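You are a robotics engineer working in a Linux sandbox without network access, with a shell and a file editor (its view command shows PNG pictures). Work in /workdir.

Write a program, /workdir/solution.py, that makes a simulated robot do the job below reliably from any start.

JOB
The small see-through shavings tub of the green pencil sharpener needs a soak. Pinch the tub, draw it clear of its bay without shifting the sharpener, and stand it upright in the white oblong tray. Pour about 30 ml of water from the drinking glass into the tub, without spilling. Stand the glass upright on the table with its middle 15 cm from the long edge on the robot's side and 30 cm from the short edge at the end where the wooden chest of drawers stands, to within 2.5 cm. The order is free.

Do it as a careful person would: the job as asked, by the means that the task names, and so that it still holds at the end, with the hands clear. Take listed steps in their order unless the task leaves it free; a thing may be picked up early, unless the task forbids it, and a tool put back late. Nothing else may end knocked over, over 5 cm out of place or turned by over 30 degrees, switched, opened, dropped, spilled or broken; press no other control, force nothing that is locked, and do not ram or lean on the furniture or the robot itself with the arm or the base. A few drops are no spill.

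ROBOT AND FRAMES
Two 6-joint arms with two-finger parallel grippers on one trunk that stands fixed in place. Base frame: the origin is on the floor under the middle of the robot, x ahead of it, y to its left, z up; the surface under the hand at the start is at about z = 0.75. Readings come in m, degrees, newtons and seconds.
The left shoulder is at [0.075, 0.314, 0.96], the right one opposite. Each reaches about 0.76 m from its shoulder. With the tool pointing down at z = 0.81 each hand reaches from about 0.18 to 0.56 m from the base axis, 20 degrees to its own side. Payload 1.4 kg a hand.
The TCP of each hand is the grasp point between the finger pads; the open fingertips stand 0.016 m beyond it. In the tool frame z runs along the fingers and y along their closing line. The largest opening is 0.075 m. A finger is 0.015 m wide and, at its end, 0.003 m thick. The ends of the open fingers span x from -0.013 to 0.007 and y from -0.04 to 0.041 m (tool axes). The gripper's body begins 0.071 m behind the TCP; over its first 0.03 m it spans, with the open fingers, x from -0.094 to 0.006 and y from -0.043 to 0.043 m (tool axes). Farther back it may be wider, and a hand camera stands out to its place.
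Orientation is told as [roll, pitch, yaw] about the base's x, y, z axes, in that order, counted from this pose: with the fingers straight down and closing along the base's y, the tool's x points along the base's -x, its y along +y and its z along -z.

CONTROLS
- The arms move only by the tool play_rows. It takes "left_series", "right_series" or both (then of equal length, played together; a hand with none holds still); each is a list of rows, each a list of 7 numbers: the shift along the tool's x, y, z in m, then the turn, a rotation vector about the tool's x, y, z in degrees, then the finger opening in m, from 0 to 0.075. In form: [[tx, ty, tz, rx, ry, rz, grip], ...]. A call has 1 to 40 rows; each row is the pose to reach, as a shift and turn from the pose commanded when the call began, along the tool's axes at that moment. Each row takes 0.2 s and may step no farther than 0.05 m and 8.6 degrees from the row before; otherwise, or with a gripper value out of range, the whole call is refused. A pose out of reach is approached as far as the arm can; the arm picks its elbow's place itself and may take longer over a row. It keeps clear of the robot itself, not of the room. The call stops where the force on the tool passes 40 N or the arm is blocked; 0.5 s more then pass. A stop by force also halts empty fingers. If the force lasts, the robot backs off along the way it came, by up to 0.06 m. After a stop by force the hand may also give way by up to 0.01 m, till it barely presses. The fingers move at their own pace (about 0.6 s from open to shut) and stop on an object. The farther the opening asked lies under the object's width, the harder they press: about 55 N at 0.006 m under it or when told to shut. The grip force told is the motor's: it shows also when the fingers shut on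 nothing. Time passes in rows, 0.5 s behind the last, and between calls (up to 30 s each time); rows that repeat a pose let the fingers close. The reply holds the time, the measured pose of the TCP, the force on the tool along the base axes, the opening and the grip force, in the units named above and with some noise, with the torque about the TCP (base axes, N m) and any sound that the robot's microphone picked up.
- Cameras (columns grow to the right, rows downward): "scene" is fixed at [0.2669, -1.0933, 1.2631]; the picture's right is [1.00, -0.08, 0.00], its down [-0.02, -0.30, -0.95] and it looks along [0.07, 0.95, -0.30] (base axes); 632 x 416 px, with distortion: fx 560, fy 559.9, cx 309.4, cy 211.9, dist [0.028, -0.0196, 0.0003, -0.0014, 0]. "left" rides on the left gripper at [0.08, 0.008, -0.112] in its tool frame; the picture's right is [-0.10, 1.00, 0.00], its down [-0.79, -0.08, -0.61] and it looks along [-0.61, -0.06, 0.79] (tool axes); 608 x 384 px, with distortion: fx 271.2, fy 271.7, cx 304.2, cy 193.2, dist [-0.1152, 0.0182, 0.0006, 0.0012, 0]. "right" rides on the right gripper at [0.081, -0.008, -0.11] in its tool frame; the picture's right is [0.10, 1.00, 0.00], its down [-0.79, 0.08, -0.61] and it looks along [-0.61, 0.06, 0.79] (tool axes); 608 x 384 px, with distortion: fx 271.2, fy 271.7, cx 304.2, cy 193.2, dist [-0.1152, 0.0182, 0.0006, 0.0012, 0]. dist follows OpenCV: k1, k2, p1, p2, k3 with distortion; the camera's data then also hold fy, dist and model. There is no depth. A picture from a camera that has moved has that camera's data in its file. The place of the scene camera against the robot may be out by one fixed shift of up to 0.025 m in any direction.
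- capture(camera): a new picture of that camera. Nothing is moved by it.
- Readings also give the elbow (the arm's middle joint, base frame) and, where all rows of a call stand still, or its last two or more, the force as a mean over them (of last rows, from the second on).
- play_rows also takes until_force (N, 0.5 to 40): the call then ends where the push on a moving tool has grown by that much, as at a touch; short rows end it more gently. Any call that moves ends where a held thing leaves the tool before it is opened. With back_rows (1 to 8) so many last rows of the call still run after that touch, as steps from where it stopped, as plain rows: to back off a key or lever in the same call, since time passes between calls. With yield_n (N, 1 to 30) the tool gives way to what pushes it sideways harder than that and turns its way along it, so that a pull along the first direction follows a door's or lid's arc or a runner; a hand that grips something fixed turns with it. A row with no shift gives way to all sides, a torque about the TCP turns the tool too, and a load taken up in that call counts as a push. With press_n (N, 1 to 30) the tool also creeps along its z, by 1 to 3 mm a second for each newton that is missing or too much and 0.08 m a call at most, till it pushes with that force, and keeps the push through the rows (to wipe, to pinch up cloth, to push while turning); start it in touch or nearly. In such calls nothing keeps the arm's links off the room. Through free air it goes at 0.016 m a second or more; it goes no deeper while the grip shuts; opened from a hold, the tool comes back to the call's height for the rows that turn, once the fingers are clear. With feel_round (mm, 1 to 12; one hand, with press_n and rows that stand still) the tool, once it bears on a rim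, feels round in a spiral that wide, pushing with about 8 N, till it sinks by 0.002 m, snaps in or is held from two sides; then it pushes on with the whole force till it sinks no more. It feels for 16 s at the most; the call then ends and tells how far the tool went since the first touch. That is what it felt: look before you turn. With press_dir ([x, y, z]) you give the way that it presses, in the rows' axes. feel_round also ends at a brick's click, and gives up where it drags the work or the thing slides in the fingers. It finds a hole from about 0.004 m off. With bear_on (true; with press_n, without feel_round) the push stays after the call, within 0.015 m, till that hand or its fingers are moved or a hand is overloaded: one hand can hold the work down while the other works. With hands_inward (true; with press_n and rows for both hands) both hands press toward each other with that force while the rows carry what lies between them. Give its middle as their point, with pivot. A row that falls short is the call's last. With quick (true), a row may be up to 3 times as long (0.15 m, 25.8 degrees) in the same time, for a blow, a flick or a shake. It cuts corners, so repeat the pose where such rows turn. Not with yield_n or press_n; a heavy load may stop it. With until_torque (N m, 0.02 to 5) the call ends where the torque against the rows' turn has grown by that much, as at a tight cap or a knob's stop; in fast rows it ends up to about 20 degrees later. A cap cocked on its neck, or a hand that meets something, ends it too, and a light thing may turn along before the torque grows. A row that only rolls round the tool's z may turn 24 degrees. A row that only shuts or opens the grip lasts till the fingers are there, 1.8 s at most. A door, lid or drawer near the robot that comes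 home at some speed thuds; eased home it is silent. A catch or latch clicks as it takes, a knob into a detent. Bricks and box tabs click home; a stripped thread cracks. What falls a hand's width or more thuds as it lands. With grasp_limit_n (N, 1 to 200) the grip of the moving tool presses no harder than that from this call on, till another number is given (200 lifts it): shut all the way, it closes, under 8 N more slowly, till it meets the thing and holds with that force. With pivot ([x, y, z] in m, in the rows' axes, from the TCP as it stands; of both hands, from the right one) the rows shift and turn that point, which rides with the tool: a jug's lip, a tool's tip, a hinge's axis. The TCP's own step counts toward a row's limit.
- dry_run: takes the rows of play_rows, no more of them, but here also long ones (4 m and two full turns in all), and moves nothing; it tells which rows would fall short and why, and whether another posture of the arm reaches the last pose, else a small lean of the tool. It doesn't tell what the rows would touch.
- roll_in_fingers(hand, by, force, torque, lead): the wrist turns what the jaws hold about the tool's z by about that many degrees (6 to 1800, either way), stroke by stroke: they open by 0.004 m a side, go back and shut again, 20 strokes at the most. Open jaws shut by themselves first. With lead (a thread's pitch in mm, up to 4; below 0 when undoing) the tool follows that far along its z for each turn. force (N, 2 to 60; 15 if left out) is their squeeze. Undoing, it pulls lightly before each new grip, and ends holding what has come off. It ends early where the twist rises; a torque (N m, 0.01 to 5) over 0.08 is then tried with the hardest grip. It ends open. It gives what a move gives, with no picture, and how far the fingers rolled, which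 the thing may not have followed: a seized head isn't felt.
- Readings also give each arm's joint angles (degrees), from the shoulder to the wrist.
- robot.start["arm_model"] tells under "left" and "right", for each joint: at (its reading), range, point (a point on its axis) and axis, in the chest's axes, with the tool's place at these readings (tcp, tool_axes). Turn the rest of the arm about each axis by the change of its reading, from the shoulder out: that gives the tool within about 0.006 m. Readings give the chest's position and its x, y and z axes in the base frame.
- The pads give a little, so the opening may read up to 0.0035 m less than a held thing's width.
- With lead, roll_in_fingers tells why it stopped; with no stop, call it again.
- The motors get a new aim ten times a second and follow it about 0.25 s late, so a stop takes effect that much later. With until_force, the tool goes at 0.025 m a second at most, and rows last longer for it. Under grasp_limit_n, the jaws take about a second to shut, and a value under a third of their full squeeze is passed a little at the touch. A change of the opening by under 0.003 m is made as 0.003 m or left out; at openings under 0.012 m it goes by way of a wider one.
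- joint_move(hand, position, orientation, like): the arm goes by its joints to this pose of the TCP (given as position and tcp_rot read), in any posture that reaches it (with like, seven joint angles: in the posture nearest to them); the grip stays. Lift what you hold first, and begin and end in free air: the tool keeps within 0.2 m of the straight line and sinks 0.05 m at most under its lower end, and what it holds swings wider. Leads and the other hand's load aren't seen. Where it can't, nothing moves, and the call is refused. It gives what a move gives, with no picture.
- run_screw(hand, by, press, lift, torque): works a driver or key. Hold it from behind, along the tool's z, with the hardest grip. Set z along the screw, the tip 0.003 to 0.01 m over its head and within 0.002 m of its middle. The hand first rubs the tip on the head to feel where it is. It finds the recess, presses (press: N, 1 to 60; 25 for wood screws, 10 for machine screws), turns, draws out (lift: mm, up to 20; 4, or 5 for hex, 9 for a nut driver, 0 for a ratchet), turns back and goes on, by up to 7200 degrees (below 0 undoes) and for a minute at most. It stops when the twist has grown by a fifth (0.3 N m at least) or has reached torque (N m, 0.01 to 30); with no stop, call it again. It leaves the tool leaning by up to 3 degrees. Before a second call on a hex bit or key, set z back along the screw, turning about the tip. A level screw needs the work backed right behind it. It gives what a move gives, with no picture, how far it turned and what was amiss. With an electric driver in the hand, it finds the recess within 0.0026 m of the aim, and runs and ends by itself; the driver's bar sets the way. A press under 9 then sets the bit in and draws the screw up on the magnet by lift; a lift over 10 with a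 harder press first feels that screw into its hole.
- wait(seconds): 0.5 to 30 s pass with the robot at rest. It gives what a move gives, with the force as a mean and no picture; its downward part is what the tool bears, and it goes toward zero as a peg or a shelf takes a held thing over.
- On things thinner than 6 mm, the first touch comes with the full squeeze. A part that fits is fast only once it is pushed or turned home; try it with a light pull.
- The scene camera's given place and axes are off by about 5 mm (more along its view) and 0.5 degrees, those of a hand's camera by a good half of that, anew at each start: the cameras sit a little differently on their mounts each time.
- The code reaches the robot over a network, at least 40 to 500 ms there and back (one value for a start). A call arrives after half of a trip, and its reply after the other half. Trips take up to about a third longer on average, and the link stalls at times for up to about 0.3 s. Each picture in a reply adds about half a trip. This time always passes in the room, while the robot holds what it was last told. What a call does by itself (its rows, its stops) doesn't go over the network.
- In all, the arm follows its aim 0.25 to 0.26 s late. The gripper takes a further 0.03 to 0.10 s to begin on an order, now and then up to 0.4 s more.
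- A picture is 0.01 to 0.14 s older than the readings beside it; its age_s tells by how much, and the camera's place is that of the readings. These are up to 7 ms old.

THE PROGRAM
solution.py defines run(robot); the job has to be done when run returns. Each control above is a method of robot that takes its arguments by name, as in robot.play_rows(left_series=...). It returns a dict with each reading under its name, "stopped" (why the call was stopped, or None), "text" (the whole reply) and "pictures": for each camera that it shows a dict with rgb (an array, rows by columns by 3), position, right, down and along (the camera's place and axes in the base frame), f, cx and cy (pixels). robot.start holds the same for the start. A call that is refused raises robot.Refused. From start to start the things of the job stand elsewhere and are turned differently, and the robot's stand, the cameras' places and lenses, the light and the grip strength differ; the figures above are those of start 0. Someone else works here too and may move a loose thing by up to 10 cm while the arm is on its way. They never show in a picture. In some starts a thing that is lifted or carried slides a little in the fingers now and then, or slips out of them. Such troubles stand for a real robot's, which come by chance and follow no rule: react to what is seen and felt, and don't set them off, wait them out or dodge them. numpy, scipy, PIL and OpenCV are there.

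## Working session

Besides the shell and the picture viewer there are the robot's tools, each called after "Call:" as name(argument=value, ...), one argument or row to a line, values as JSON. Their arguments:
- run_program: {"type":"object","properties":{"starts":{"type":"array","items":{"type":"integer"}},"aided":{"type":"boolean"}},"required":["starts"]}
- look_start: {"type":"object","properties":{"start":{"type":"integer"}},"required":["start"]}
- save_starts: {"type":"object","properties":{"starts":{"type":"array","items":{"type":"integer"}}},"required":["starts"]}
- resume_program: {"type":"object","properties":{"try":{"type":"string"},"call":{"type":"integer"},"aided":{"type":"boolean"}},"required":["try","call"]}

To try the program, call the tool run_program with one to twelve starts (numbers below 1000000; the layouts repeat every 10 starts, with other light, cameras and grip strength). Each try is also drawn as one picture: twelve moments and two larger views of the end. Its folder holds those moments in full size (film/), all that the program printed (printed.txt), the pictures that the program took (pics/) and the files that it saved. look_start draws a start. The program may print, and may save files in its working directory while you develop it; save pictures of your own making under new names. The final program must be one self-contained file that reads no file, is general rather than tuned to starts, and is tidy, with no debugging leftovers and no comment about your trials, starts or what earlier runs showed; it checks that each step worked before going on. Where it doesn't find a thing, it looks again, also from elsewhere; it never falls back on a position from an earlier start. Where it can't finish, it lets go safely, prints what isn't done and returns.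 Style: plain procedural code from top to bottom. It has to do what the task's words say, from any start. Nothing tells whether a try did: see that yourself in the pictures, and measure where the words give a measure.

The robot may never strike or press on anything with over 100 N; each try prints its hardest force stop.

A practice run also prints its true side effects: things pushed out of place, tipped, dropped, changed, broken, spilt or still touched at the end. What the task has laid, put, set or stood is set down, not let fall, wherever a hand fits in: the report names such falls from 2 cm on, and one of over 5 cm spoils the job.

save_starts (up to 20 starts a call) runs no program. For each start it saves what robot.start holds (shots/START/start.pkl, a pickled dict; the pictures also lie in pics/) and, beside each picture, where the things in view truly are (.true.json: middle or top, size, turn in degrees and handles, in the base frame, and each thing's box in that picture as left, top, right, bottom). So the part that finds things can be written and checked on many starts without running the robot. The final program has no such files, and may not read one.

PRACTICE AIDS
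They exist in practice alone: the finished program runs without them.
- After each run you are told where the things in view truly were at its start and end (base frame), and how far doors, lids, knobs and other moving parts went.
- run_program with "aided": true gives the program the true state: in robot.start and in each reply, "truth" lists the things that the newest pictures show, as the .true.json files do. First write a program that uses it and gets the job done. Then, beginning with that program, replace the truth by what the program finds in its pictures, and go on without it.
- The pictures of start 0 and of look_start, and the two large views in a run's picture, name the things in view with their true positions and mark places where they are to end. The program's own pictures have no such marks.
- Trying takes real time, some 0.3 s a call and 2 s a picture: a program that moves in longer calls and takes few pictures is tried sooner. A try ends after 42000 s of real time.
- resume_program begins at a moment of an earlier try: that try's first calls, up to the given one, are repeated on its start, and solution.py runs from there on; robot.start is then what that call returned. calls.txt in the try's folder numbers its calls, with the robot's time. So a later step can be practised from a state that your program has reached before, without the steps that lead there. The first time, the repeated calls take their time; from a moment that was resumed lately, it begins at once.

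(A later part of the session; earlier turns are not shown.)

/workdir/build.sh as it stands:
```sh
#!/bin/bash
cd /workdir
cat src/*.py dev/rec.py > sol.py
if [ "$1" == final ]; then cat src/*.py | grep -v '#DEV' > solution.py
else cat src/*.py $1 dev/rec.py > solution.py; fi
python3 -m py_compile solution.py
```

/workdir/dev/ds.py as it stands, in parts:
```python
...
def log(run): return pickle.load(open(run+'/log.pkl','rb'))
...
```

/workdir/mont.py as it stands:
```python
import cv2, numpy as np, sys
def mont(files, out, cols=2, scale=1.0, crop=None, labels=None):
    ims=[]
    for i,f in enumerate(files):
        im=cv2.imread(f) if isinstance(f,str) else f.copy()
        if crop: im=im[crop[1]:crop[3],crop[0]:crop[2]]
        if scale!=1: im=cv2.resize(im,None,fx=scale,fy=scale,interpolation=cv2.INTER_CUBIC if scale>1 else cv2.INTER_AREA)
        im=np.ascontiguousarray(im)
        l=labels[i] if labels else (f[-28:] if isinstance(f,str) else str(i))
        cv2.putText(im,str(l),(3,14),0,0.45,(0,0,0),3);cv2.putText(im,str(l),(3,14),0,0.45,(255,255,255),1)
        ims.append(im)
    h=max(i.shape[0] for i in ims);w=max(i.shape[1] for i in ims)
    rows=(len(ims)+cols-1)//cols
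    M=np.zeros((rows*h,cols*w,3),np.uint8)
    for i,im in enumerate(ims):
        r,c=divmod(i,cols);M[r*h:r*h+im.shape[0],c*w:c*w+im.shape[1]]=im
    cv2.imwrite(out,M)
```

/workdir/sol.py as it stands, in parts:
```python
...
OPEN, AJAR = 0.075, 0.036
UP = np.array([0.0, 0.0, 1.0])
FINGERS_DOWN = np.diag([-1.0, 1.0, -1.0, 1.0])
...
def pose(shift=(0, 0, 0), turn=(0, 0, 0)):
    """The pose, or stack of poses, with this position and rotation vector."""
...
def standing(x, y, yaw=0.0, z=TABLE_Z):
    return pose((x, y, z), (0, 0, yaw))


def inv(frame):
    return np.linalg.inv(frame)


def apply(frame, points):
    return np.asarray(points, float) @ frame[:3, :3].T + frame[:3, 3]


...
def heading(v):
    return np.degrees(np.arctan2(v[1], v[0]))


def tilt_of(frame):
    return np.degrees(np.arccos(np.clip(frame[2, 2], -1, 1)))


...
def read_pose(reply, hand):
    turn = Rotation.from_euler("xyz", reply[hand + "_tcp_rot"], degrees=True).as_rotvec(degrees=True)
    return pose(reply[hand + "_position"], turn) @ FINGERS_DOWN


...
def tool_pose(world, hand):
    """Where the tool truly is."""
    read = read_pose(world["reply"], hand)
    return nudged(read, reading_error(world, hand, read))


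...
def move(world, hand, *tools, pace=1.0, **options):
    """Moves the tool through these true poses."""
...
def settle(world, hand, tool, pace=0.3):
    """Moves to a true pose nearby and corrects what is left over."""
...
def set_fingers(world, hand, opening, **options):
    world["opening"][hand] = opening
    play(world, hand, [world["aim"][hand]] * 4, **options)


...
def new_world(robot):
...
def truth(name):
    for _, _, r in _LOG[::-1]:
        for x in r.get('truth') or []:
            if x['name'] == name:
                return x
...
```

Call:
resume_program(
  try="016_start8",
  call=53,
  aided=true,
)

```text
start 8: the program ran to its end; ended at 143 s after 3 calls; force stops 0; side effects: water glass is still touched; picture: runs/018_start8/film.png
truly, at the start (base frame, m): shavings tub middle [0.445, 0.233, 0.77], turned -56.0 degrees; palette top [0.428, -0.1, 0.754], turned -9.0 degrees; brush water glass middle [0.443, -0.315, 0.793], turned -119.0 degrees; front table edge top [0.45, -0.35, 0.75], turned -90.0 degrees; palette tray middle [0.428, -0.1, 0.758], turned -9.0 degrees
truly, at the end (base frame, m): shavings tub middle [0.409, -0.098, 0.774], turned -99.0 degrees; palette top [0.428, -0.1, 0.754], turned -9.0 degrees; brush water glass middle [0.445, -0.137, 0.861], turned -121.0 degrees; front table edge top [0.45, -0.35, 0.75], turned -90.0 degrees; palette tray middle [0.428, -0.1, 0.758], turned -9.0 degrees; HB drawing pencil middle [0.714, -0.061, 0.754], turned -103.0 degrees; 2B drawing pencil middle [0.716, -0.035, 0.754], turned -105.0 degrees; marker middle [0.723, -0.321, 0.759], turned -82.0 degrees; drawing middle [0.75, -0.35, 0.754], its own corners [[0.645, -0.202, 0.754], [0.645, -0.499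, 0.754], [0.855, -0.499, 0.754], [0.855, -0.202, 0.754]], 100% lying open; clipboard middle [0.753, -0.35, 0.756], turned -90.0 degrees; ruler middle [0.77, 0.018, 0.753], turned 1.0 degrees; flowered tablecloth middle [0.791, -0.345, 0.75], its own corners [[0.588, 0.057, 0.751], [0.588, -0.742, 0.751], [0.998, -0.745, 0.751], [0.998, 0.055, 0.751]], 100% lying open; electric pencil sharpener middle [0.67, 0.2, 0.816], turned -90.0 degrees
truly, parts that move: wire clip turns from 0 (shut) to 48 (open) degrees: 0.3 at the start, 0.3 to 0.3 on the way, 0.3 at the end
137.7 w 0.0061 F 35.7 tcp z 0.8222 glass [0.443, -0.315, 0.793] 0 gap 29
139.7 w 0.0061 F 35.3 tcp z 0.8527 glass [0.445, -0.315, 0.823] 1 gap 30
143.2 w 0.0057 F 22.3 tcp z 0.895 glass [0.445, -0.137, 0.861] 4 gap 34
```

```bash
cd /workdir; cat > dev/p14.py <<'EOF'

def probe(robot):
    hand = "left" if robot.start["left_grip_width"] < .04 and robot.start["left_position"][2] < .9 else "right"
    up = read_pose(robot.start, hand)[:3, :3].T @ UP
    def go(dz, n, g, **o):
        r = robot.play_rows(**{hand + "_series": [[*map(float, up * dz * min(1, (k + 1) / max(1, n - 1))), 0, 0, 0, g] for k in range(n)]}, **o)
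        t = truth("brush water glass")
        return r[hand + "_grip_width"] * 1000, r[hand + "_finger_force"], round(1000 * (r[hand + "_position"][2] - t["centre"][2])), t["foot_top_z"][0]
    for force in (200, 25, 200, 25, 200, 25, 200, 25, 200, 200, 200, 200):
        a = go(0, 4, 0.0, grasp_limit_n=force)
        b = go(.03, 8, 0.0)
        c = go(.025, 12, 0.0)
        down = min(.055, c[3] - .747)
        go(-down, 8, 0.0)
        go(0, 4, AJAR)
        if down < .055: go(down - .055, 4, AJAR)
        print(force, *["w%.1f F%.0f gap%d foot%.3f |" % x for x in (a, b, c)])
EOF
./build.sh dev/p14.py
```

```text
(no output)
```

Call:
resume_program(
  try="016_start8",
  call=53,
  aided=true,
)

```text
start 8: the program ran to its end; ended at 289 s after 72 calls; force stops 1, the hardest at 40 N; side effects: spilled 12 ml or g; spilled 6 ml, which were soaked up; something was spilt; picture: runs/019_start8/film.png
truly, at the start (base frame, m): shavings tub middle [0.445, 0.233, 0.77], turned -56.0 degrees; palette top [0.428, -0.1, 0.754], turned -9.0 degrees; brush water glass middle [0.443, -0.315, 0.793], turned -119.0 degrees; front table edge top [0.45, -0.35, 0.75], turned -90.0 degrees; palette tray middle [0.428, -0.1, 0.758], turned -9.0 degrees
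truly, at the end (base frame, m): shavings tub middle [0.409, -0.098, 0.774], turned -99.0 degrees; palette top [0.428, -0.1, 0.754], turned -9.0 degrees; brush water glass middle [0.425, -0.279, 0.793], turned 29.0 degrees; front table edge top [0.45, -0.35, 0.75], turned -90.0 degrees; palette tray middle [0.428, -0.1, 0.758], turned -9.0 degrees; marker middle [0.723, -0.321, 0.759], turned -82.0 degrees; drawing middle [0.75, -0.35, 0.754], its own corners [[0.645, -0.202, 0.754], [0.645, -0.499, 0.754], [0.855, -0.499, 0.754], [0.855, -0.202, 0.754]], 100% lying open; clipboard middle [0.753, -0.35, 0.756], turned -90.0 degrees; flowered tablecloth middle [0.791, -0.345, 0.75], its own corners [[0.588, 0.057, 0.751], [0.588, -0.742, 0.751], [0.998, -0.745, 0.751], [0.998, 0.055, 0.751]], 100% lying open; wire clip middle [0.754, -0.498, 0.757], turned to 0.3 degrees (shut 0.0, open 48.0); HB drawing pencil middle [0.714, -0.061, 0.754], turned -103.0 degrees; 2B drawing pencil middle [0.716, -0.035, 0.754], turned -105.0 degrees
truly, parts that move: wire clip turns from 0 (shut) to 48 (open) degrees: 0.3 at the start, 0.3 to 0.3 on the way, 0.3 at the end
200 w6.0 F60 gap29 foot0.750 | w6.0 F60 gap29 foot0.767 | w6.0 F60 gap30 foot0.789 |
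25 w5.3 F25 gap35 foot0.750 | w5.3 F25 gap36 foot0.760 | w5.3 F25 gap37 foot0.784 |
200 w4.8 F60 gap38 foot0.750 | w4.7 F60 gap38 foot0.758 | w4.7 F60 gap37 foot0.782 |
25 w5.2 F25 gap37 foot0.750 | w5.2 F25 gap38 foot0.758 | w5.2 F25 gap38 foot0.782 |
200 w3.6 F60 gap40 foot0.748 | w2.9 F60 gap49 foot0.748 | w2.9 F60 gap52 foot0.763 |
25 w5.9 F24 gap30 foot0.747 | w5.7 F22 gap34 foot0.758 | w5.6 F23 gap33 foot0.782 |
200 w5.2 F60 gap35 foot0.747 | w4.9 F60 gap39 foot0.751 | w4.9 F60 gap39 foot0.776 |
25 w5.7 F24 gap32 foot0.747 | w5.3 F21 gap38 foot0.754 | w5.3 F21 gap37 foot0.779 |
200 w0.0 F43 gap43 foot0.750 | w0.0 F43 gap54 foot0.750 | w0.0 F43 gap78 foot0.750 |
200 w0.0 F46 gap37 foot0.750 | w0.0 F46 gap53 foot0.750 | w0.0 F46 gap80 foot0.750 |
200 w0.0 F46 gap35 foot0.750 | w0.0 F46 gap54 foot0.750 | w0.0 F46 gap78 foot0.750 |
200 w0.0 F46 gap35 foot0.750 | w0.0 F46 gap54 foot0.750 | w0.0 F46 gap79 foot0.750 |
```

```bash
cd /workdir; cat > dev/p14.py <<'EOF'

CASES = [(200, 0), (30, 0)] * 12
def probe(robot):
    hand = "left" if robot.start["left_grip_width"] < .04 and robot.start["left_position"][2] < .9 else "right"
    world = new_world(robot); world["opening"][hand] = AJAR
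    G = lambda: truth("brush water glass")
    tool0, c0 = tool_pose(world, hand), np.array(G()["centre"])
    rng = np.random.default_rng(1)
    def state():
        return np.r_[apply(inv(tool_pose(world, hand) @ world["held"]["grip"]), G()["centre"])[2] * 1000 - 42.5, world["reply"][hand + "_grip_width"] * 1000, G()["tilt"]]
    for force, deeper in CASES:
        c = np.array(G()["centre"])
        if G()["tilt"] > 3 or np.linalg.norm(c - c0) > .04: print("lost"); return
        tool = pose((c - c0) * (1, 1, 0) - deeper * UP + rng.normal(0, .0007, 3)) @ tool0
        settle(world, hand, tool)
        set_fingers(world, hand, 0.0, grasp_limit_n=force)
        stand = standing(c[0], c[1], heading(tool[:3, 1]) - 90)
        world["held"] = {"name": "glass", "hand": hand, "grip": inv(tool_pose(world, hand)) @ stand, "weight": 2.6}
        g = world["held"]["grip"]; S = [state()]
        move(world, hand, pose(0.008 * UP) @ tool, pose(0.03 * UP) @ tool, pace=0.3); S.append(state())
        move(world, hand, pose(0.035 * UP) @ stand @ pose(turn=20 * UP) @ inv(g), pose(0.03 * UP) @ tool, pace=0.6); S.append(state())
        back = pose((c0 - c) * (1, 1, 0) - min(0, S[-1][0] + 3) / 1000 * UP) @ tool
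        move(world, hand, pose(0.008 * UP) @ back, pace=.3)
        move(world, hand, pose(-0.002 * UP) @ back, pace=0.1)
        world["held"] = None
        move(world, hand, pose(-0.002 * UP) @ back, pace=0.1)
        set_fingers(world, hand, AJAR)
        print(force, deeper, "pitch", round(tilt_of(tool @ FINGERS_DOWN)), *["%.0f w%.1f t%d |" % tuple(x) for x in S])
EOF
./build.sh dev/p14.py; grep -E 'width|grasp' runs/016_start{15,19,11,13}/say.txt
```

```text
runs/016_start15/say.txt:[24] grasp tub 2.1087 left pitch 35 yaw -108
runs/016_start15/say.txt:[34] width 0.0024
runs/016_start15/say.txt:[45] grasp glass 2.8928 right pitch 35 yaw -130
runs/016_start15/say.txt:[53] width 0.0053
runs/016_start19/say.txt:[24] grasp tub 3.44 right pitch 15 yaw 3
runs/016_start19/say.txt:[34] width 0.0025
runs/016_start19/say.txt:[47] grasp glass 3.8908 right pitch 6 yaw 150
runs/016_start19/say.txt:[54] width 0.0061
runs/016_start11/say.txt:[24] grasp tub 1.2656 left pitch 25 yaw 44
runs/016_start11/say.txt:[26] grasp tub 1.121 left pitch 25 yaw -138
runs/016_start11/say.txt:[35] width 0.0026
runs/016_start11/say.txt:[46] grasp glass 2.108 right pitch 35 yaw 110
runs/016_start11/say.txt:[53] width 0.0056
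runs/016_start13/say.txt:[24] grasp tub 1.2425 left pitch 15 yaw -63
runs/016_start13/say.txt:[33] width 0.0023
runs/016_start13/say.txt:[45] grasp glass 2.5561 left pitch 25 yaw -20
runs/016_start13/say.txt:[54] width 0.005
runs/016_start13/say.txt:[92] grasp glass 2.6023 left pitch 25 yaw -10
runs/016_start13/say.txt:[102] width 0.0059
runs/016_start13/say.txt:[142] grasp glass 2.9034 left pitch 15 yaw -20
runs/016_start13/say.txt:[151] width 0.0053
```

Call:
resume_program(
  try="016_start8",
  call=53,
  aided=true,
)

```text
start 8: the program ran to its end; ended at 209 s after 44 calls; force stops 0; side effects: none; picture: runs/020_start8/film.png
truly, at the start (base frame, m): shavings tub middle [0.445, 0.233, 0.77], turned -56.0 degrees; palette top [0.428, -0.1, 0.754], turned -9.0 degrees; brush water glass middle [0.443, -0.315, 0.793], turned -119.0 degrees; front table edge top [0.45, -0.35, 0.75], turned -90.0 degrees; palette tray middle [0.428, -0.1, 0.758], turned -9.0 degrees
truly, at the end (base frame, m): shavings tub middle [0.409, -0.098, 0.774], turned -99.0 degrees; palette top [0.428, -0.1, 0.754], turned -9.0 degrees; brush water glass middle [0.461, -0.322, 0.793], turned -140.0 degrees; front table edge top [0.45, -0.35, 0.75], turned -90.0 degrees; palette tray middle [0.428, -0.1, 0.758], turned -9.0 degrees; marker middle [0.723, -0.321, 0.759], turned -82.0 degrees; drawing middle [0.75, -0.35, 0.754], its own corners [[0.645, -0.202, 0.754], [0.645, -0.499, 0.754], [0.855, -0.499, 0.754], [0.855, -0.202, 0.754]], 100% lying open; clipboard middle [0.753, -0.35, 0.756], turned -90.0 degrees; flowered tablecloth middle [0.791, -0.345, 0.75], its own corners [[0.588, 0.057, 0.751], [0.588, -0.742, 0.751], [0.998, -0.745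, 0.751], [0.998, 0.055, 0.751]], 100% lying open; HB drawing pencil middle [0.714, -0.061, 0.754], turned -103.0 degrees; 2B drawing pencil middle [0.716, -0.035, 0.754], turned -105.0 degrees
truly, parts that move: wire clip turns from 0 (shut) to 48 (open) degrees: 0.3 at the start, 0.3 to 0.3 on the way, 0.3 at the end
200 0 pitch 33 1 w5.9 t1 | 0 w5.9 t1 | 0 w5.6 t3 |
30 0 pitch 33 1 w5.9 t1 | -1 w5.9 t1 | -1 w5.5 t3 |
200 0 pitch 33 1 w5.5 t1 | -0 w5.5 t2 | 1 w5.5 t2 |
30 0 pitch 33 2 w5.5 t2 | 1 w5.5 t3 | 1 w5.5 t2 |
CRASH Trouble('the right arm was stopped (stopped in row 4 (right hand): the held thing left the tool; the
```

```bash
cd /workdir; ls runs | tail -2
```

```text
019_start8
020_start8
```

```bash
cd /workdir/dev; cat > t19.py <<'EOF'
from ds import *
L=log(sys.argv[1]); h=sys.argv[2]
for k in range(int(sys.argv[3]),min(len(L),int(sys.argv[4]))):
    name,kw,r=L[k]
    t=[t for t in r.get('truth') or [] if (sys.argv[5:] or ['glass'])[0] in t['name']]
    print(k,name,[len(b) if isinstance(b,list) else b for a,b in kw.items()],r.get('t'),r.get(h+'_position'),r.get(h+'_tcp_rot'),r.get(h+'_grip_width'),r.get(h+'_finger_force'),*[(x['centre'],x['yaw'],x['tilt']) for x in t],r.get('stopped') or '')
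EOF
python3 t19.py ../runs/020_start8 right 33 50; echo; python3 t19.py ../runs/015_start11 right 44 52;  python3 t19.py ../runs/015_start11 left 49 52; grep -h 'hold tub' ../runs/01[1236]_*/say.txt | sed 's/\[[0-9., ]*\]//g' | cut -c1-70 | awk '{printf "%s\n",$0}' | head -60
```

```text
33 play_rows [13] 192.8 [0.4622, -0.3352, 0.8485] [3.4, -33.1, 37.3] 0.0055 32.0 ([0.442, -0.308, 0.82], -136.0, 2) 
34 play_rows [4] 194.2 [0.4637, -0.3386, 0.8279] [3.2, -33.2, 37.3] 0.0055 32.6 ([0.443, -0.311, 0.8], -137.0, 2) 
35 play_rows [5] 195.9 [0.4653, -0.3388, 0.8212] [3.0, -33.3, 37.4] 0.0055 32.6 ([0.445, -0.312, 0.794], -137.0, 2) 
36 play_rows [5] 197.6 [0.4651, -0.3387, 0.8208] [3.0, -33.3, 37.5] 0.0055 31.9 ([0.445, -0.312, 0.794], -137.0, 2) 
37 play_rows [4] 199.2 [0.4648, -0.3387, 0.8207] [3.0, -33.2, 37.4] 0.0355 0.0 ([0.444, -0.31, 0.793], -137.0, 0) 
38 play_rows [2] 200.2 [0.4662, -0.3323, 0.8204] [3.1, -33.4, 37.2] 0.0355 0.0 ([0.444, -0.31, 0.793], -137.0, 0) 
39 play_rows [2] 201.3 [0.4636, -0.3346, 0.8204] [3.4, -32.8, 37.1] 0.0355 0.1 ([0.444, -0.31, 0.793], -137.0, 0) 
40 play_rows [2] 202.3 [0.4696, -0.3362, 0.823] [2.2, -33.5, 37.6] 0.0355 0.1 ([0.444, -0.31, 0.793], -137.0, 0) 
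41 play_rows [2] 203.4 [0.4631, -0.335, 0.8191] [3.3, -32.8, 37.0] 0.0355 0.0 ([0.444, -0.31, 0.793], -137.0, 0) 
42 play_rows [4, 200] 205.2 [0.4623, -0.3354, 0.8189] [3.3, -32.6, 37.1] 0.0055 60.1 ([0.442, -0.308, 0.794], -137.0, 3) 
43 play_rows [7] 207.3 [0.4647, -0.3355, 0.8483] [3.2, -32.9, 37.1] 0.0052 60.2 ([0.445, -0.307, 0.822], -137.0, 5) 
44 play_rows [13] 209.1 [0.4732, -0.3284, 0.8609] [2.7, -34.3, 49.5] 0.0 45.8 ([0.461, -0.322, 0.793], -140.0, 0) stopped in row 4 (right hand): the held thing left the tool; the commanded pose is now the measured one

44 wait [3] 111.0 [0.5038, -0.4361, 0.8967] [-47.0, -26.4, 37.5] 0.0053 58.8 ([0.503, -0.428, 0.843], -62.0, 42) 
45 capture ['right'] None None None None None ([0.503, -0.428, 0.843], -62.0, 42) 
46 play_rows [21] 116.4 [0.5033, -0.4483, 0.8919] [0.4, -37.9, 12.7] 0.005 58.9 ([0.503, -0.406, 0.851], -66.0, 5) 
47 capture ['right'] None None None None None ([0.503, -0.406, 0.851], -66.0, 5) 
48 wait [1.5] 119.1 [0.5034, -0.4484, 0.892] [0.4, -38.0, 12.7] 0.005 59.2 ([0.503, -0.407, 0.851], -66.0, 5) 
49 capture ['right'] None None None None None ([0.503, -0.407, 0.851], -66.0, 5) 
50 play_rows [38] 123.7 [0.5752, -0.2769, 0.9014] [2.1, -38.6, 15.7] 0.0 45.4 ([0.57, -0.319, 0.793], -58.0, 1) stopped in row 14 (right hand): the held thing left the tool; the commanded pose is now the measured one
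49 capture ['right'] None None None None None ([0.503, -0.407, 0.851], -66.0, 5) 
50 play_rows [38] 123.7 [0.2671, 0.3691, 0.9688] [-0.1, -9.7, 10.0] 0.0749 0.0 ([0.57, -0.319, 0.793], -58.0, 1) stopped in row 14 (right hand): the held thing left the tool; the commanded pose is now the measured one
 hold tub  [-1.2  0.6  0.2  0.2  0.7 -0.8] tilt 0.8 ml 0.0
 hold tub  [-0.6 -0.4 -0.2  0.1  0.4 -0.3] tilt 0.3 ml 0.0
 hold tub  [ 0.4  0.  -0.5  0.5  0.1  0.3] tilt 1.5 ml 0.0
 hold tub  [-1.4  0.1  1.7  1.   1.1  0.8] tilt 1.7 ml 0.0
 hold tub  [-0.2  0.1 -1.3  0.5  0.2 -0.1] tilt 0.5 ml 0.0
 hold tub  [-4.1 -0.7  1.  -1.2 -1.   0.3] tilt 1.7 ml 0.0
 hold tub  [-0.9  0.7 -1.5 -1.8 -1.   0.1] tilt 2.2 ml 0.0
 hold tub  [-2.2  2.2  0.5  0.6  1.2  0.9] tilt 1.9 ml 0.0
 hold tub  [ 0.6  2.8 -2.2 -0.4  1.2  0.2] tilt 1.8 ml 0.0
 hold tub  [ 1.1 -0.7 -0.5 -1.4 -1.4 -1.2] tilt 2.0 ml 0.0
 hold tub  [-0.2  2.6 -1.  -0.4  0.2 -0. ] tilt 0.8 ml 0.0
 hold tub  [ 2.2 -2.9  8.5  0.6 -3.4  0.1] tilt 2.8 ml 0.0
 hold tub  [ 0.5  2.1 -1.6 -0.1  0.9  0.5] tilt 1.7 ml 0.0
 hold tub  [ 0.9  2.4  1.2  0.7 -0.1  0.3] tilt 0.5 ml 0.0
 hold tub  [ 0.2 -2.1 -2.2  0.7  0.2  0.8] tilt 0.6 ml 0.0
 hold tub  [-1.7  1.3  2.4 -0.4  1.4 -1.1] tilt 1.6 ml 0.0
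 hold tub  [-0.7  1.  -1.4 -0.1  0.1  0.4] tilt 2.4 ml 0.0
 hold tub  [-2.8 -1.4  4.2  1.1  2.   1.3] tilt 2.9 ml 0.0
 hold tub  [-1.1  1.6 -0.1  0.1  0.3  0. ] tilt 0.5 ml 0.0
 hold tub  [ 0.5 -0.1  5.4  1.9 -4.1  1. ] tilt 3.9 ml 0.0
 hold tub  [ 0.2  1.7 -0.4  0.6  0.8  0.5] tilt 2.0 ml 0.0
 hold tub  [ 2.3 -1.   5.5 -0.7 -3.3 -0.5] tilt 3.7 ml 0.0
 hold tub  [ 0.5  3.2 -0.1 -0.3  0.1  0.4] tilt 0.9 ml 0.0
 hold tub  [ 0.2 -2.4  4.7  0.9 -2.6  0.2] tilt 2.3 ml 0.0
 hold tub  [-0.1 -2.3 -1.7  0.6  0.3 -0.1] tilt 0.6 ml 0.0
 hold tub  [-1.6  0.4  2.5  1.1  1.   0.2] tilt 1.7 ml 0.0
 hold tub  [-1.2 -1.1  0.8  1.4  0.9 -0.4] tilt 1.6 ml 0.0
 hold tub  [ 4.  -0.3  9.1  1.3 -8.   0.6] tilt 7.8 ml 0.0
 hold tub  [ 0.2  1.1  0.7 -0.4  1.1  1.3] tilt 1.3 ml 0.0
 hold tub  [-0.4 -0.9  2.6  0.9 -0.2 -1. ] tilt 1.0 ml 0.0
 hold tub  [-0.8  4.8 -2.   0.1  1.2 -0.7] tilt 1.2 ml 0.0
 hold tub  [ 0.4  1.6  7.2  0.4 -4.3  1. ] tilt 4.4 ml 0.0
 hold tub  [-0.7  0.3 -0.5 -0.7 -0.6 -0.4] tilt 0.7 ml 0.0
 hold tub  [ 2.2 -2.4  0.4  0.6 -0.8  1.1] tilt 0.4 ml 0.0
 hold tub  [-1.   1.6  0.3 -0.5 -0.5  0.3] tilt 0.8 ml 0.0
 hold tub  [ 1.8 -0.6  0.1 -0.1  1.1 -0.1] tilt 1.4 ml 0.0
 hold tub  [-0.3  2.4 -1.8 -0.2  0.7  0.1] tilt 1.0 ml 0.0
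 hold tub  [-0.7 -1.   1.4 -1.  -1.6 -1. ] tilt 1.8 ml 0.0
 hold tub  [ 0.3 -2.1 -1.8 -0.   0.5 -0.1] tilt 1.1 ml 0.0
 hold tub  [-1.4  0.3  2.6  1.1  1.1  0.1] tilt 1.9 ml 0.0
 hold tub  [-0.5 -0.3  0.4  1.1  1.1 -0.5] tilt 1.7 ml 0.0
 hold tub  [ 0.6 -1.5  1.9 -0.9 -4.   0. ] tilt 4.0 ml 0.0
 hold tub  [-0.5  2.  -0.9 -0.3  0.9 -0.3] tilt 2.0 ml 0.0
 hold tub  [ 0.3 -0.1  0.9  0.1 -1.6 -1. ] tilt 2.1 ml 0.0
```

```bash
cd /workdir; cat > dev/p14.py <<'EOF'

CASES = [(200, 0), (30, 0), (15, 0)] * 14
def probe(robot):
    hand = "left" if robot.start["left_grip_width"] < .04 and robot.start["left_position"][2] < .9 else "right"
    world = new_world(robot); world["opening"][hand] = AJAR
    G = lambda: truth("brush water glass")
    tool0, c0 = tool_pose(world, hand), np.array(G()["centre"])
    def state():
        return np.r_[apply(inv(tool_pose(world, hand) @ world["held"]["grip"]), G()["centre"])[2] * 1000 - 42.5, world["reply"][hand + "_grip_width"] * 1000, G()["tilt"]]
    out = {}
    for force, deeper in CASES:
        move(world, hand, pose(0.04 * UP) @ tool_pose(world, hand))
        c = np.array(G()["centre"])
        if G()["tilt"] > 3 or np.linalg.norm(c - c0) > .08: print("lost"); break
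        tool = pose((c - c0) * (1, 1, 0) - deeper * UP) @ tool0
        move(world, hand, pose(0.04 * UP) @ tool, tool, pace=.5)
        set_fingers(world, hand, 0.0, grasp_limit_n=force)
        stand = standing(c[0], c[1], heading(tool[:3, 1]) - 90)
        world["held"] = {"name": "glass", "hand": hand, "grip": inv(tool_pose(world, hand)) @ stand, "weight": 2.6}
        g = world["held"]["grip"]; S = [state()]
        try:
            move(world, hand, pose(0.008 * UP) @ tool, pose(0.03 * UP) @ tool, pace=0.3); S.append(state())
            move(world, hand, pose(0.03 * UP) @ stand @ pose(turn=20 * UP) @ inv(g), pose(0.03 * UP) @ tool, pace=0.6); S.append(state())
            back = pose((c0 - c) * (1, 1, 0) - min(0, S[-1][0] + 3) / 1000 * UP) @ tool
            move(world, hand, pose(0.008 * UP) @ back, pose(-0.002 * UP) @ back, pace=.2)
            world["held"] = None
            move(world, hand, pose(-0.002 * UP) @ back, pace=0.1)
            res = "%.0f/%.1f/%d" % (S[-1][0] - S[0][0], S[-1][1] - S[0][1], S[-1][2])
        except Trouble as e:
            res = "OUT" if "left the tool" in str(e) else "STOP"; world["held"] = None
        set_fingers(world, hand, AJAR)
        out.setdefault((force, deeper), []).append(res)
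    print("pitch", round(tilt_of(tool @ FINGERS_DOWN)), "slide/dwidth/tilt")
    for k, v in out.items(): print(k, *v)
EOF
./build.sh dev/p14.py
```

```text
(no output)
```

Call:
resume_program(
  try="016_start8",
  call=53,
  aided=true,
)

```text
start 8: the program ran to its end; ended at 797 s after 328 calls; force stops 0; side effects: none; picture: runs/021_start8/film.png
truly, at the start (base frame, m): shavings tub middle [0.445, 0.233, 0.77], turned -56.0 degrees; palette top [0.428, -0.1, 0.754], turned -9.0 degrees; brush water glass middle [0.443, -0.315, 0.793], turned -119.0 degrees; front table edge top [0.45, -0.35, 0.75], turned -90.0 degrees; palette tray middle [0.428, -0.1, 0.758], turned -9.0 degrees
truly, at the end (base frame, m): shavings tub middle [0.409, -0.098, 0.774], turned -99.0 degrees; palette top [0.428, -0.1, 0.754], turned -9.0 degrees; brush water glass middle [0.444, -0.314, 0.793], turned 171.0 degrees; front table edge top [0.45, -0.35, 0.75], turned -90.0 degrees; palette tray middle [0.428, -0.1, 0.758], turned -9.0 degrees; marker middle [0.723, -0.321, 0.759], turned -82.0 degrees; drawing middle [0.75, -0.35, 0.754], its own corners [[0.645, -0.202, 0.754], [0.645, -0.499, 0.754], [0.855, -0.499, 0.754], [0.855, -0.202, 0.754]], 100% lying open; clipboard middle [0.753, -0.35, 0.756], turned -90.0 degrees; flowered tablecloth middle [0.791, -0.345, 0.75], its own corners [[0.588, 0.057, 0.751], [0.588, -0.742, 0.751], [0.998, -0.745, 0.751], [0.998, 0.055, 0.751]], 100% lying open; wire clip middle [0.754, -0.498, 0.757], turned to 0.3 degrees (shut 0.0, open 48.0); HB drawing pencil middle [0.714, -0.061, 0.754], turned -103.0 degrees; 2B drawing pencil middle [0.716, -0.035, 0.754], turned -105.0 degrees
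truly, parts that move: wire clip turns from 0 (shut) to 48 (open) degrees: 0.3 at the start, 0.3 to 0.3 on the way, 0.3 at the end
pitch 33 slide/dwidth/tilt
(200, 0) -1/0.0/1 -1/0.0/1 -4/-0.5/3 -2/0.0/1 -0/-0.1/1 -1/0.0/0 -1/0.0/2 -1/0.0/2 -2/-0.4/2 -0/0.0/1 -1/0.0/1 -4/-0.4/6 -1/0.0/1 -1/0.0/2
(30, 0) -1/0.2/0 -1/0.0/1 -2/0.0/0 -1/0.0/1 -1/0.0/1 -1/0.1/1 OUT -1/0.0/1 -1/0.1/1 -1/-0.1/1 OUT -2/0.0/1 -1/0.0/1 -0/0.0/2
(15, 0) -2/0.0/1 -2/0.0/1 -1/0.2/1 -1/0.0/2 -2/0.0/1 -1/0.0/0 0/0.0/3 -1/0.0/1 -1/0.0/0 -2/0.0/1 OUT -2/-0.2/3 -1/0.1/1 -1/0.0/2
```

```bash
cd /workdir; grep '!!' runs/021_start8/say.txt | cut -c1-200; cd dev; for k in $(grep '!!' ../runs/021_start8/say.txt | sed 's/\[\([0-9]*\)\].*/\1/'); do python3 t19.py ../runs/021_start8 right $((k-2)) $((k+1)) | cut -c1-150; echo; done; cd ..; sed -i 's/^CASES = .*/CASES = [(200, 0), (30, 0)] * 20/' dev/p14.py; ./build.sh dev/p14.py; sed -n '51,54p' runs/016_start15/calls.txt
```

```text
[156] !! stopped in row 6 (right hand): the held thing left the tool; the commanded pose is now the measured one ['stopped in row 6 (right hand): the held thing left the tool; the commanded pose is no
[249] !! stopped in row 6 (right hand): the held thing left the tool; the commanded pose is now the measured one ['stopped in row 6 (right hand): the held thing left the tool; the commanded pose is no
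[255] !! stopped in row 5 (right hand): the held thing left the tool; the commanded pose is now the measured one ['stopped in row 5 (right hand): the held thing left the tool; the commanded pose is no
154 play_rows [5] 443.0 [0.4671, -0.3336, 0.8264] [2.3, -33.2, 37.8] 0.0356 0.1 ([0.445, -0.31, 0.793], 177.0, 0) 
155 play_rows [4, 30] 446.0 [0.4667, -0.3339, 0.8247] [2.0, -33.3, 38.1] 0.0052 30.3 ([0.447, -0.307, 0.793], 171.0, 1) 
156 play_rows [6] 448.3 [0.4736, -0.3315, 0.8649] [1.5, -35.3, 38.1] 0.0 26.1 ([0.461, -0.325, 0.793], 173.0, 0) stopped in row 6 (right hand): the he

247 play_rows [5] 631.0 [0.4652, -0.3408, 0.8193] [3.5, -33.1, 36.8] 0.0361 0.0 ([0.443, -0.316, 0.793], 165.0, 0) 
248 play_rows [4, 30] 633.9 [0.4638, -0.3405, 0.8174] [3.3, -33.1, 37.0] 0.0066 50.7 ([0.443, -0.316, 0.793], 165.0, 1) 
249 play_rows [6] 636.5 [0.4718, -0.3408, 0.8611] [2.2, -34.9, 37.8] 0.0 34.7 ([0.463, -0.328, 0.793], 164.0, 0) stopped in row 6 (right hand): the he

253 play_rows [4, 15] 645.0 [0.4842, -0.3534, 0.8192] [2.9, -32.7, 37.4] 0.0066 23.4 ([0.463, -0.328, 0.793], 164.0, 0) 
254 play_rows [6] 646.8 [0.4844, -0.3527, 0.8486] [3.6, -32.5, 36.6] 0.0066 23.4 ([0.463, -0.328, 0.821], 164.0, 1) 
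255 play_rows [13] 648.3 [0.4941, -0.344, 0.8583] [2.4, -34.1, 51.4] 0.0 15.2 ([0.487, -0.332, 0.793], 179.0, 0) stopped in row 5 (right hand): the he

51 134.1 s capture
52 135.5 s play_rows
53 137.2 s play_rows
54 139.1 s play_rows
```

Call:
resume_program(
  try="016_start15",
  call=52,
  aided=true,
)

```text
start 15: the program ran to its end; ended at 748 s after 317 calls; force stops 0; side effects: none; picture: runs/022_start15/film.png
truly, at the start (base frame, m): shavings tub middle [0.388, 0.326, 0.77], turned -108.0 degrees; palette top [0.275, 0.076, 0.754], turned 172.0 degrees; brush water glass middle [0.374, -0.233, 0.793], turned 3.0 degrees; front table edge top [0.3, -0.25, 0.75], turned -90.0 degrees; palette tray middle [0.275, 0.076, 0.758], turned 172.0 degrees; electric pencil sharpener middle [0.52, 0.3, 0.816], turned -90.0 degrees; electric pencil sharpener cord middle [0.601, 0.355, 0.791]; HB drawing pencil middle [0.564, 0.039, 0.754], turned -103.0 degrees; 2B drawing pencil middle [0.566, 0.066, 0.754], turned -105.0 degrees; electric pencil sharpener plug middle [0.649, 0.38, 0.771], turned -90.0 degrees; ruler middle [0.62, 0.118, 0.753], turned 1.0 degrees; marker middle [0.573, -0.221, 0.759], turned -82.0 degrees
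truly, at the end (base frame, m): shavings tub middle [0.276, 0.085, 0.774], turned 172.0 degrees; palette top [0.275, 0.076, 0.754], turned 172.0 degrees; brush water glass middle [0.374, -0.235, 0.793], turned 143.0 degrees; front table edge top [0.3, -0.25, 0.75], turned -90.0 degrees; marker middle [0.573, -0.221, 0.759], turned -82.0 degrees; drawing middle [0.6, -0.25, 0.754], its own corners [[0.495, -0.101, 0.754], [0.495, -0.398, 0.754], [0.705, -0.399, 0.754], [0.705, -0.102, 0.754]], 100% lying open; clipboard middle [0.603, -0.249, 0.756], turned -90.0 degrees; flowered tablecloth middle [0.641, -0.245, 0.75], its own corners [[0.438, 0.157, 0.751], [0.438, -0.642, 0.751], [0.848, -0.644, 0.751], [0.848, 0.155, 0.751]], 100% lying open; wire clip middle [0.604, -0.398, 0.757], turned to 0.3 degrees (shut 0.0, open 48.0); HB drawing pencil middle [0.564, 0.039, 0.754], turned -103.0 degrees; palette tray middle [0.275, 0.076, 0.758], turned 172.0 degrees; 2B drawing pencil middle [0.566, 0.066, 0.754], turned -105.0 degrees; marker cap middle [0.542, -0.532, 0.757], turned -141.0 degrees; electric pencil sharpener middle [0.52, 0.3, 0.816], turned -90.0 degrees; ruler middle [0.62, 0.118, 0.753], turned 1.0 degrees; eraser middle [0.725, 0.05, 0.756], turned -18.0 degrees
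truly, parts that move: wire clip turns from 0 (shut) to 48 (open) degrees: 0.3 at the start, 0.3 to 0.3 on the way, 0.3 at the end
pitch 36 slide/dwidth/tilt
(200, 0) -1/0.0/3 -1/0.0/3 -0/0.0/1 -0/0.0/1 -0/0.0/1 -1/0.0/1 -25/-2.8/3 -30/-4.5/4 0/0.0/1 -1/-0.5/4 -0/0.0/2 -0/0.0/1 0/0.0/2 -1/0.0/3 0/0.0/1 -23/-2.4/5 -3/-0.6/4 -19/-1.7/4 0/0.0/1 -0/0.0/1
(30, 0) 0/0.0/3 0/-0.3/3 -1/-0.1/1 -0/0.0/1 -0/0.0/1 0/0.0/2 -23/-3.0/2 -0/-0.4/4 -1/0.0/1 -0/0.0/2 OUT -1/-0.3/3 -1/0.0/2 0/0.0/1 -0/0.0/0 0/0.0/1 -0/0.0/2 -1/-0.4/3 -0/0.0/1 -0/0.0/1
```

```bash
cd /workdir; sed -e 's/truth("brush water glass")/truth("shavings tub")/; s/^CASES = .*/CASES = [(20, 0)] * 30/; s/"name": "glass"/"name": "tub"/; s/"weight": 2.6/"weight": .2/; s/- 42.5/- 20/' dev/p14.py > dev/p15.py; ./build.sh dev/p15.py; sed -n '32,35p' runs/016_start15/calls.txt
```

```text
32 94.4 s play_rows
33 95.5 s play_rows
34 99.2 s play_rows
35 101.1 s play_rows
```

Call:
resume_program(
  try="016_start15",
  call=33,
  aided=true,
)

```text
start 15: the program ran to its end; ended at 578 s after 240 calls; force stops 0; side effects: none; picture: runs/023_start15/film.png
truly, at the start (base frame, m): shavings tub middle [0.388, 0.326, 0.77], turned -108.0 degrees; palette top [0.275, 0.076, 0.754], turned 172.0 degrees; brush water glass middle [0.374, -0.233, 0.793], turned 3.0 degrees; front table edge top [0.3, -0.25, 0.75], turned -90.0 degrees; palette tray middle [0.275, 0.076, 0.758], turned 172.0 degrees; electric pencil sharpener middle [0.52, 0.3, 0.816], turned -90.0 degrees; electric pencil sharpener cord middle [0.601, 0.355, 0.791]; HB drawing pencil middle [0.564, 0.039, 0.754], turned -103.0 degrees; 2B drawing pencil middle [0.566, 0.066, 0.754], turned -105.0 degrees; electric pencil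 sharpener plug middle [0.649, 0.38, 0.771], turned -90.0 degrees; ruler middle [0.62, 0.118, 0.753], turned 1.0 degrees; marker middle [0.573, -0.221, 0.759], turned -82.0 degrees
truly, at the end (base frame, m): shavings tub middle [0.39, 0.328, 0.77], turned -107.0 degrees; palette top [0.275, 0.076, 0.754], turned 172.0 degrees; brush water glass middle [0.374, -0.233, 0.793], turned 3.0 degrees; front table edge top [0.3, -0.25, 0.75], turned -90.0 degrees; electric pencil sharpener middle [0.52, 0.3, 0.816], turned -90.0 degrees; electric pencil sharpener cord middle [0.601, 0.355, 0.791]; electric pencil sharpener plug middle [0.649, 0.38, 0.771], turned -90.0 degrees; palette tray middle [0.275, 0.076, 0.758], turned 172.0 degrees; ruler middle [0.62, 0.118, 0.753], turned 1.0 degrees; sponge middle [0.73, 0.44, 0.766]; 2B drawing pencil middle [0.566, 0.066, 0.754], turned -105.0 degrees; HB drawing pencil middle [0.564, 0.039, 0.754], turned -103.0 degrees; felt pen cap middle [0.471, -0.698, 0.76], turned 89.0 degrees; marker cap middle [0.542, -0.532, 0.757], turned -141.0 degrees; colouring pencil middle [0.797, 0.435, 0.758], turned -174.0 degrees; felt pen cap middle [0.49, -0.701, 0.76], turned 91.0 degrees
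truly, parts that move: wire clip turns from 0 (shut) to 48 (open) degrees: 0.3 at the start, 0.3 to 0.3 on the way, 0.3 at the end
pitch 32 slide/dwidth/tilt
(20, 0) -1/0.0/1 -1/0.0/1 -0/-0.2/1 -1/0.2/2 -1/0.0/1 -0/0.0/1 -1/-0.2/1 -1/0.0/1 0/0.0/1 -0/0.0/1 -0/0.0/1 -4/0.2/4 -1/0.0/1 -1/0.0/1 -0/0.0/1 -1/0.0/1 -1/0.0/1 -1/0.0/1 -0/0.0/1 -1/0.0/1 0/0.0/1 -1/0.0/1 -1/0.0/1 -2/0.0/3 -0/0.0/1 -0/0.0/1 -1/0.0/1 -1/0.0/1 0/0.0/1 -0/0.0/1
```

```bash
cd /workdir; cat dev/t8.py; grep -h 'grasp glass' runs/01[3-6]_*/say.txt | wc -l; for r in runs/01[1-6]_*; do echo -n "${r#runs/}:$(grep -h 'grasp glass' $r/say.txt | sed 's/.*pitch \([0-9]*\).*/\1/' | tr '\n' ',') "; done
```

```text
from ds import *
import sol,time,json
sol._OUT[0]=sys.stdout
LAY=[((.46,.256,-5),(.366,.006,1),(.456,-.266),(.4,-.3)),((.512,.259,44),(.452,-.111,-34),(.491,-.364),(.45,-.35)),((.339,.271,-41),(.28,.03,-90),(.199,-.134),(.25,-.25)),
((.371,.195,-64),(.278,.025,-84),(.315,-.155),(.3,-.25)),((.524,.264,170),(.416,-.072,57),(.471,-.346),(.45,-.35)),((.388,.326,-108),(.275,.076,172),(.374,-.233),(.3,-.25)),
((.477,.237,-129),(.406,-.127,-79),(.43,-.313),(.4,-.4)),((.515,.395,-108),(.33,-.026,-54),(.276,-.24),(.35,-.3)),((.445,.233,-56),(.428,-.1,-9),(.443,-.315),(.45,-.35)),((.368,.125,4),(.207,-.161,1),(.295,-.316),(.25,-.35))]
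def mk(tub,tray,gl,c):
    return {'things':{'tub':{'pose':standing(*tub)},'tray':{'pose':standing(*tray)},'glass':{'pose':standing(*gl),'level':.038},'sharpener':{'pose':standing(c[0]+.22,c[1]+.55)},
      'beam':{'pose':standing(.046,0,0,.796)},**{n:{'pose':pose(p)} for n,p in ON_THE_BEAM.items()}},'poured':0,'calibration':np.zeros(42),'held':None,'goal':standing(c[0]+.03,c[1]+.46)}
def info(w,h,t,ig): return 'head %4d spare %3d room %3d'%((heading(t[:3,1])+90)%360-180,arm_posture(h,t)[2],1000*room(w,apply(t,HAND_POINTS),ig))
if __name__=='__main__':
  print(len(HAND_POINTS))
  for k,l in enumerate(LAY):
    w=mk(*l); t0=time.time(); print('layout',k)
    try:
        h,g,s=best_grasp(w,'tub',lambda h,g:best_stand(w,h,'tub',g,stands_in_tray(w))[0])
        c,e=best_stand(w,h,'tub',g,stands_in_tray(w)); print('   tub',info(w,h,s@inv(g),('tub','tray')),'|',info(w,h,e@inv(g),('tub','tray')),(inv(w['things']['tray']['pose'])@e)[:2,3])
        w['things']['tub']['pose']=e
        h,g,s=best_grasp(w,'glass',lambda h,g:best_way_to_pour(w,h,g)[0]+best_stand(w,h,'glass',g,stands_near_goal(w))[0])
        c,y=best_way_to_pour(w,h,g); c2,e=best_stand(w,h,'glass',g,as_it_stands('glass',w['goal']))
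        print('   glass',info(w,h,s@inv(g),('glass',)),'| pour',y,[info(w,h,pouring_pose(w,y,t)@inv(g),('glass',)) for t in (0,72)],'|',info(w,h,e@inv(g),('glass',)),round(time.time()-t0,1))
    except Trouble as x: print('   ',x)
26
011_start0:35, 011_start1:35, 011_start2:25, 011_start3:25, 011_start9:6,45,6,6,45,6, 012_start4:35, 012_start5:35, 012_start6:25, 012_start7:35, 012_start8:35, 013_start11:35, 013_start4:35, 013_start6:25, 013_start8:35, 014_start10:35, 014_start11:35, 014_start14:35, 014_start16:25, 014_start17:35, 014_start18:35, 015_start11:35, 015_start14:35, 015_start16:25, 015_start18:35, 015_start4:35, 016_start11:35, 016_start12:15, 016_start13:25,25,15, 016_start15:35, 016_start19:6, 016_start6:25, 016_start8:35,35, 016_start9:45, 
```

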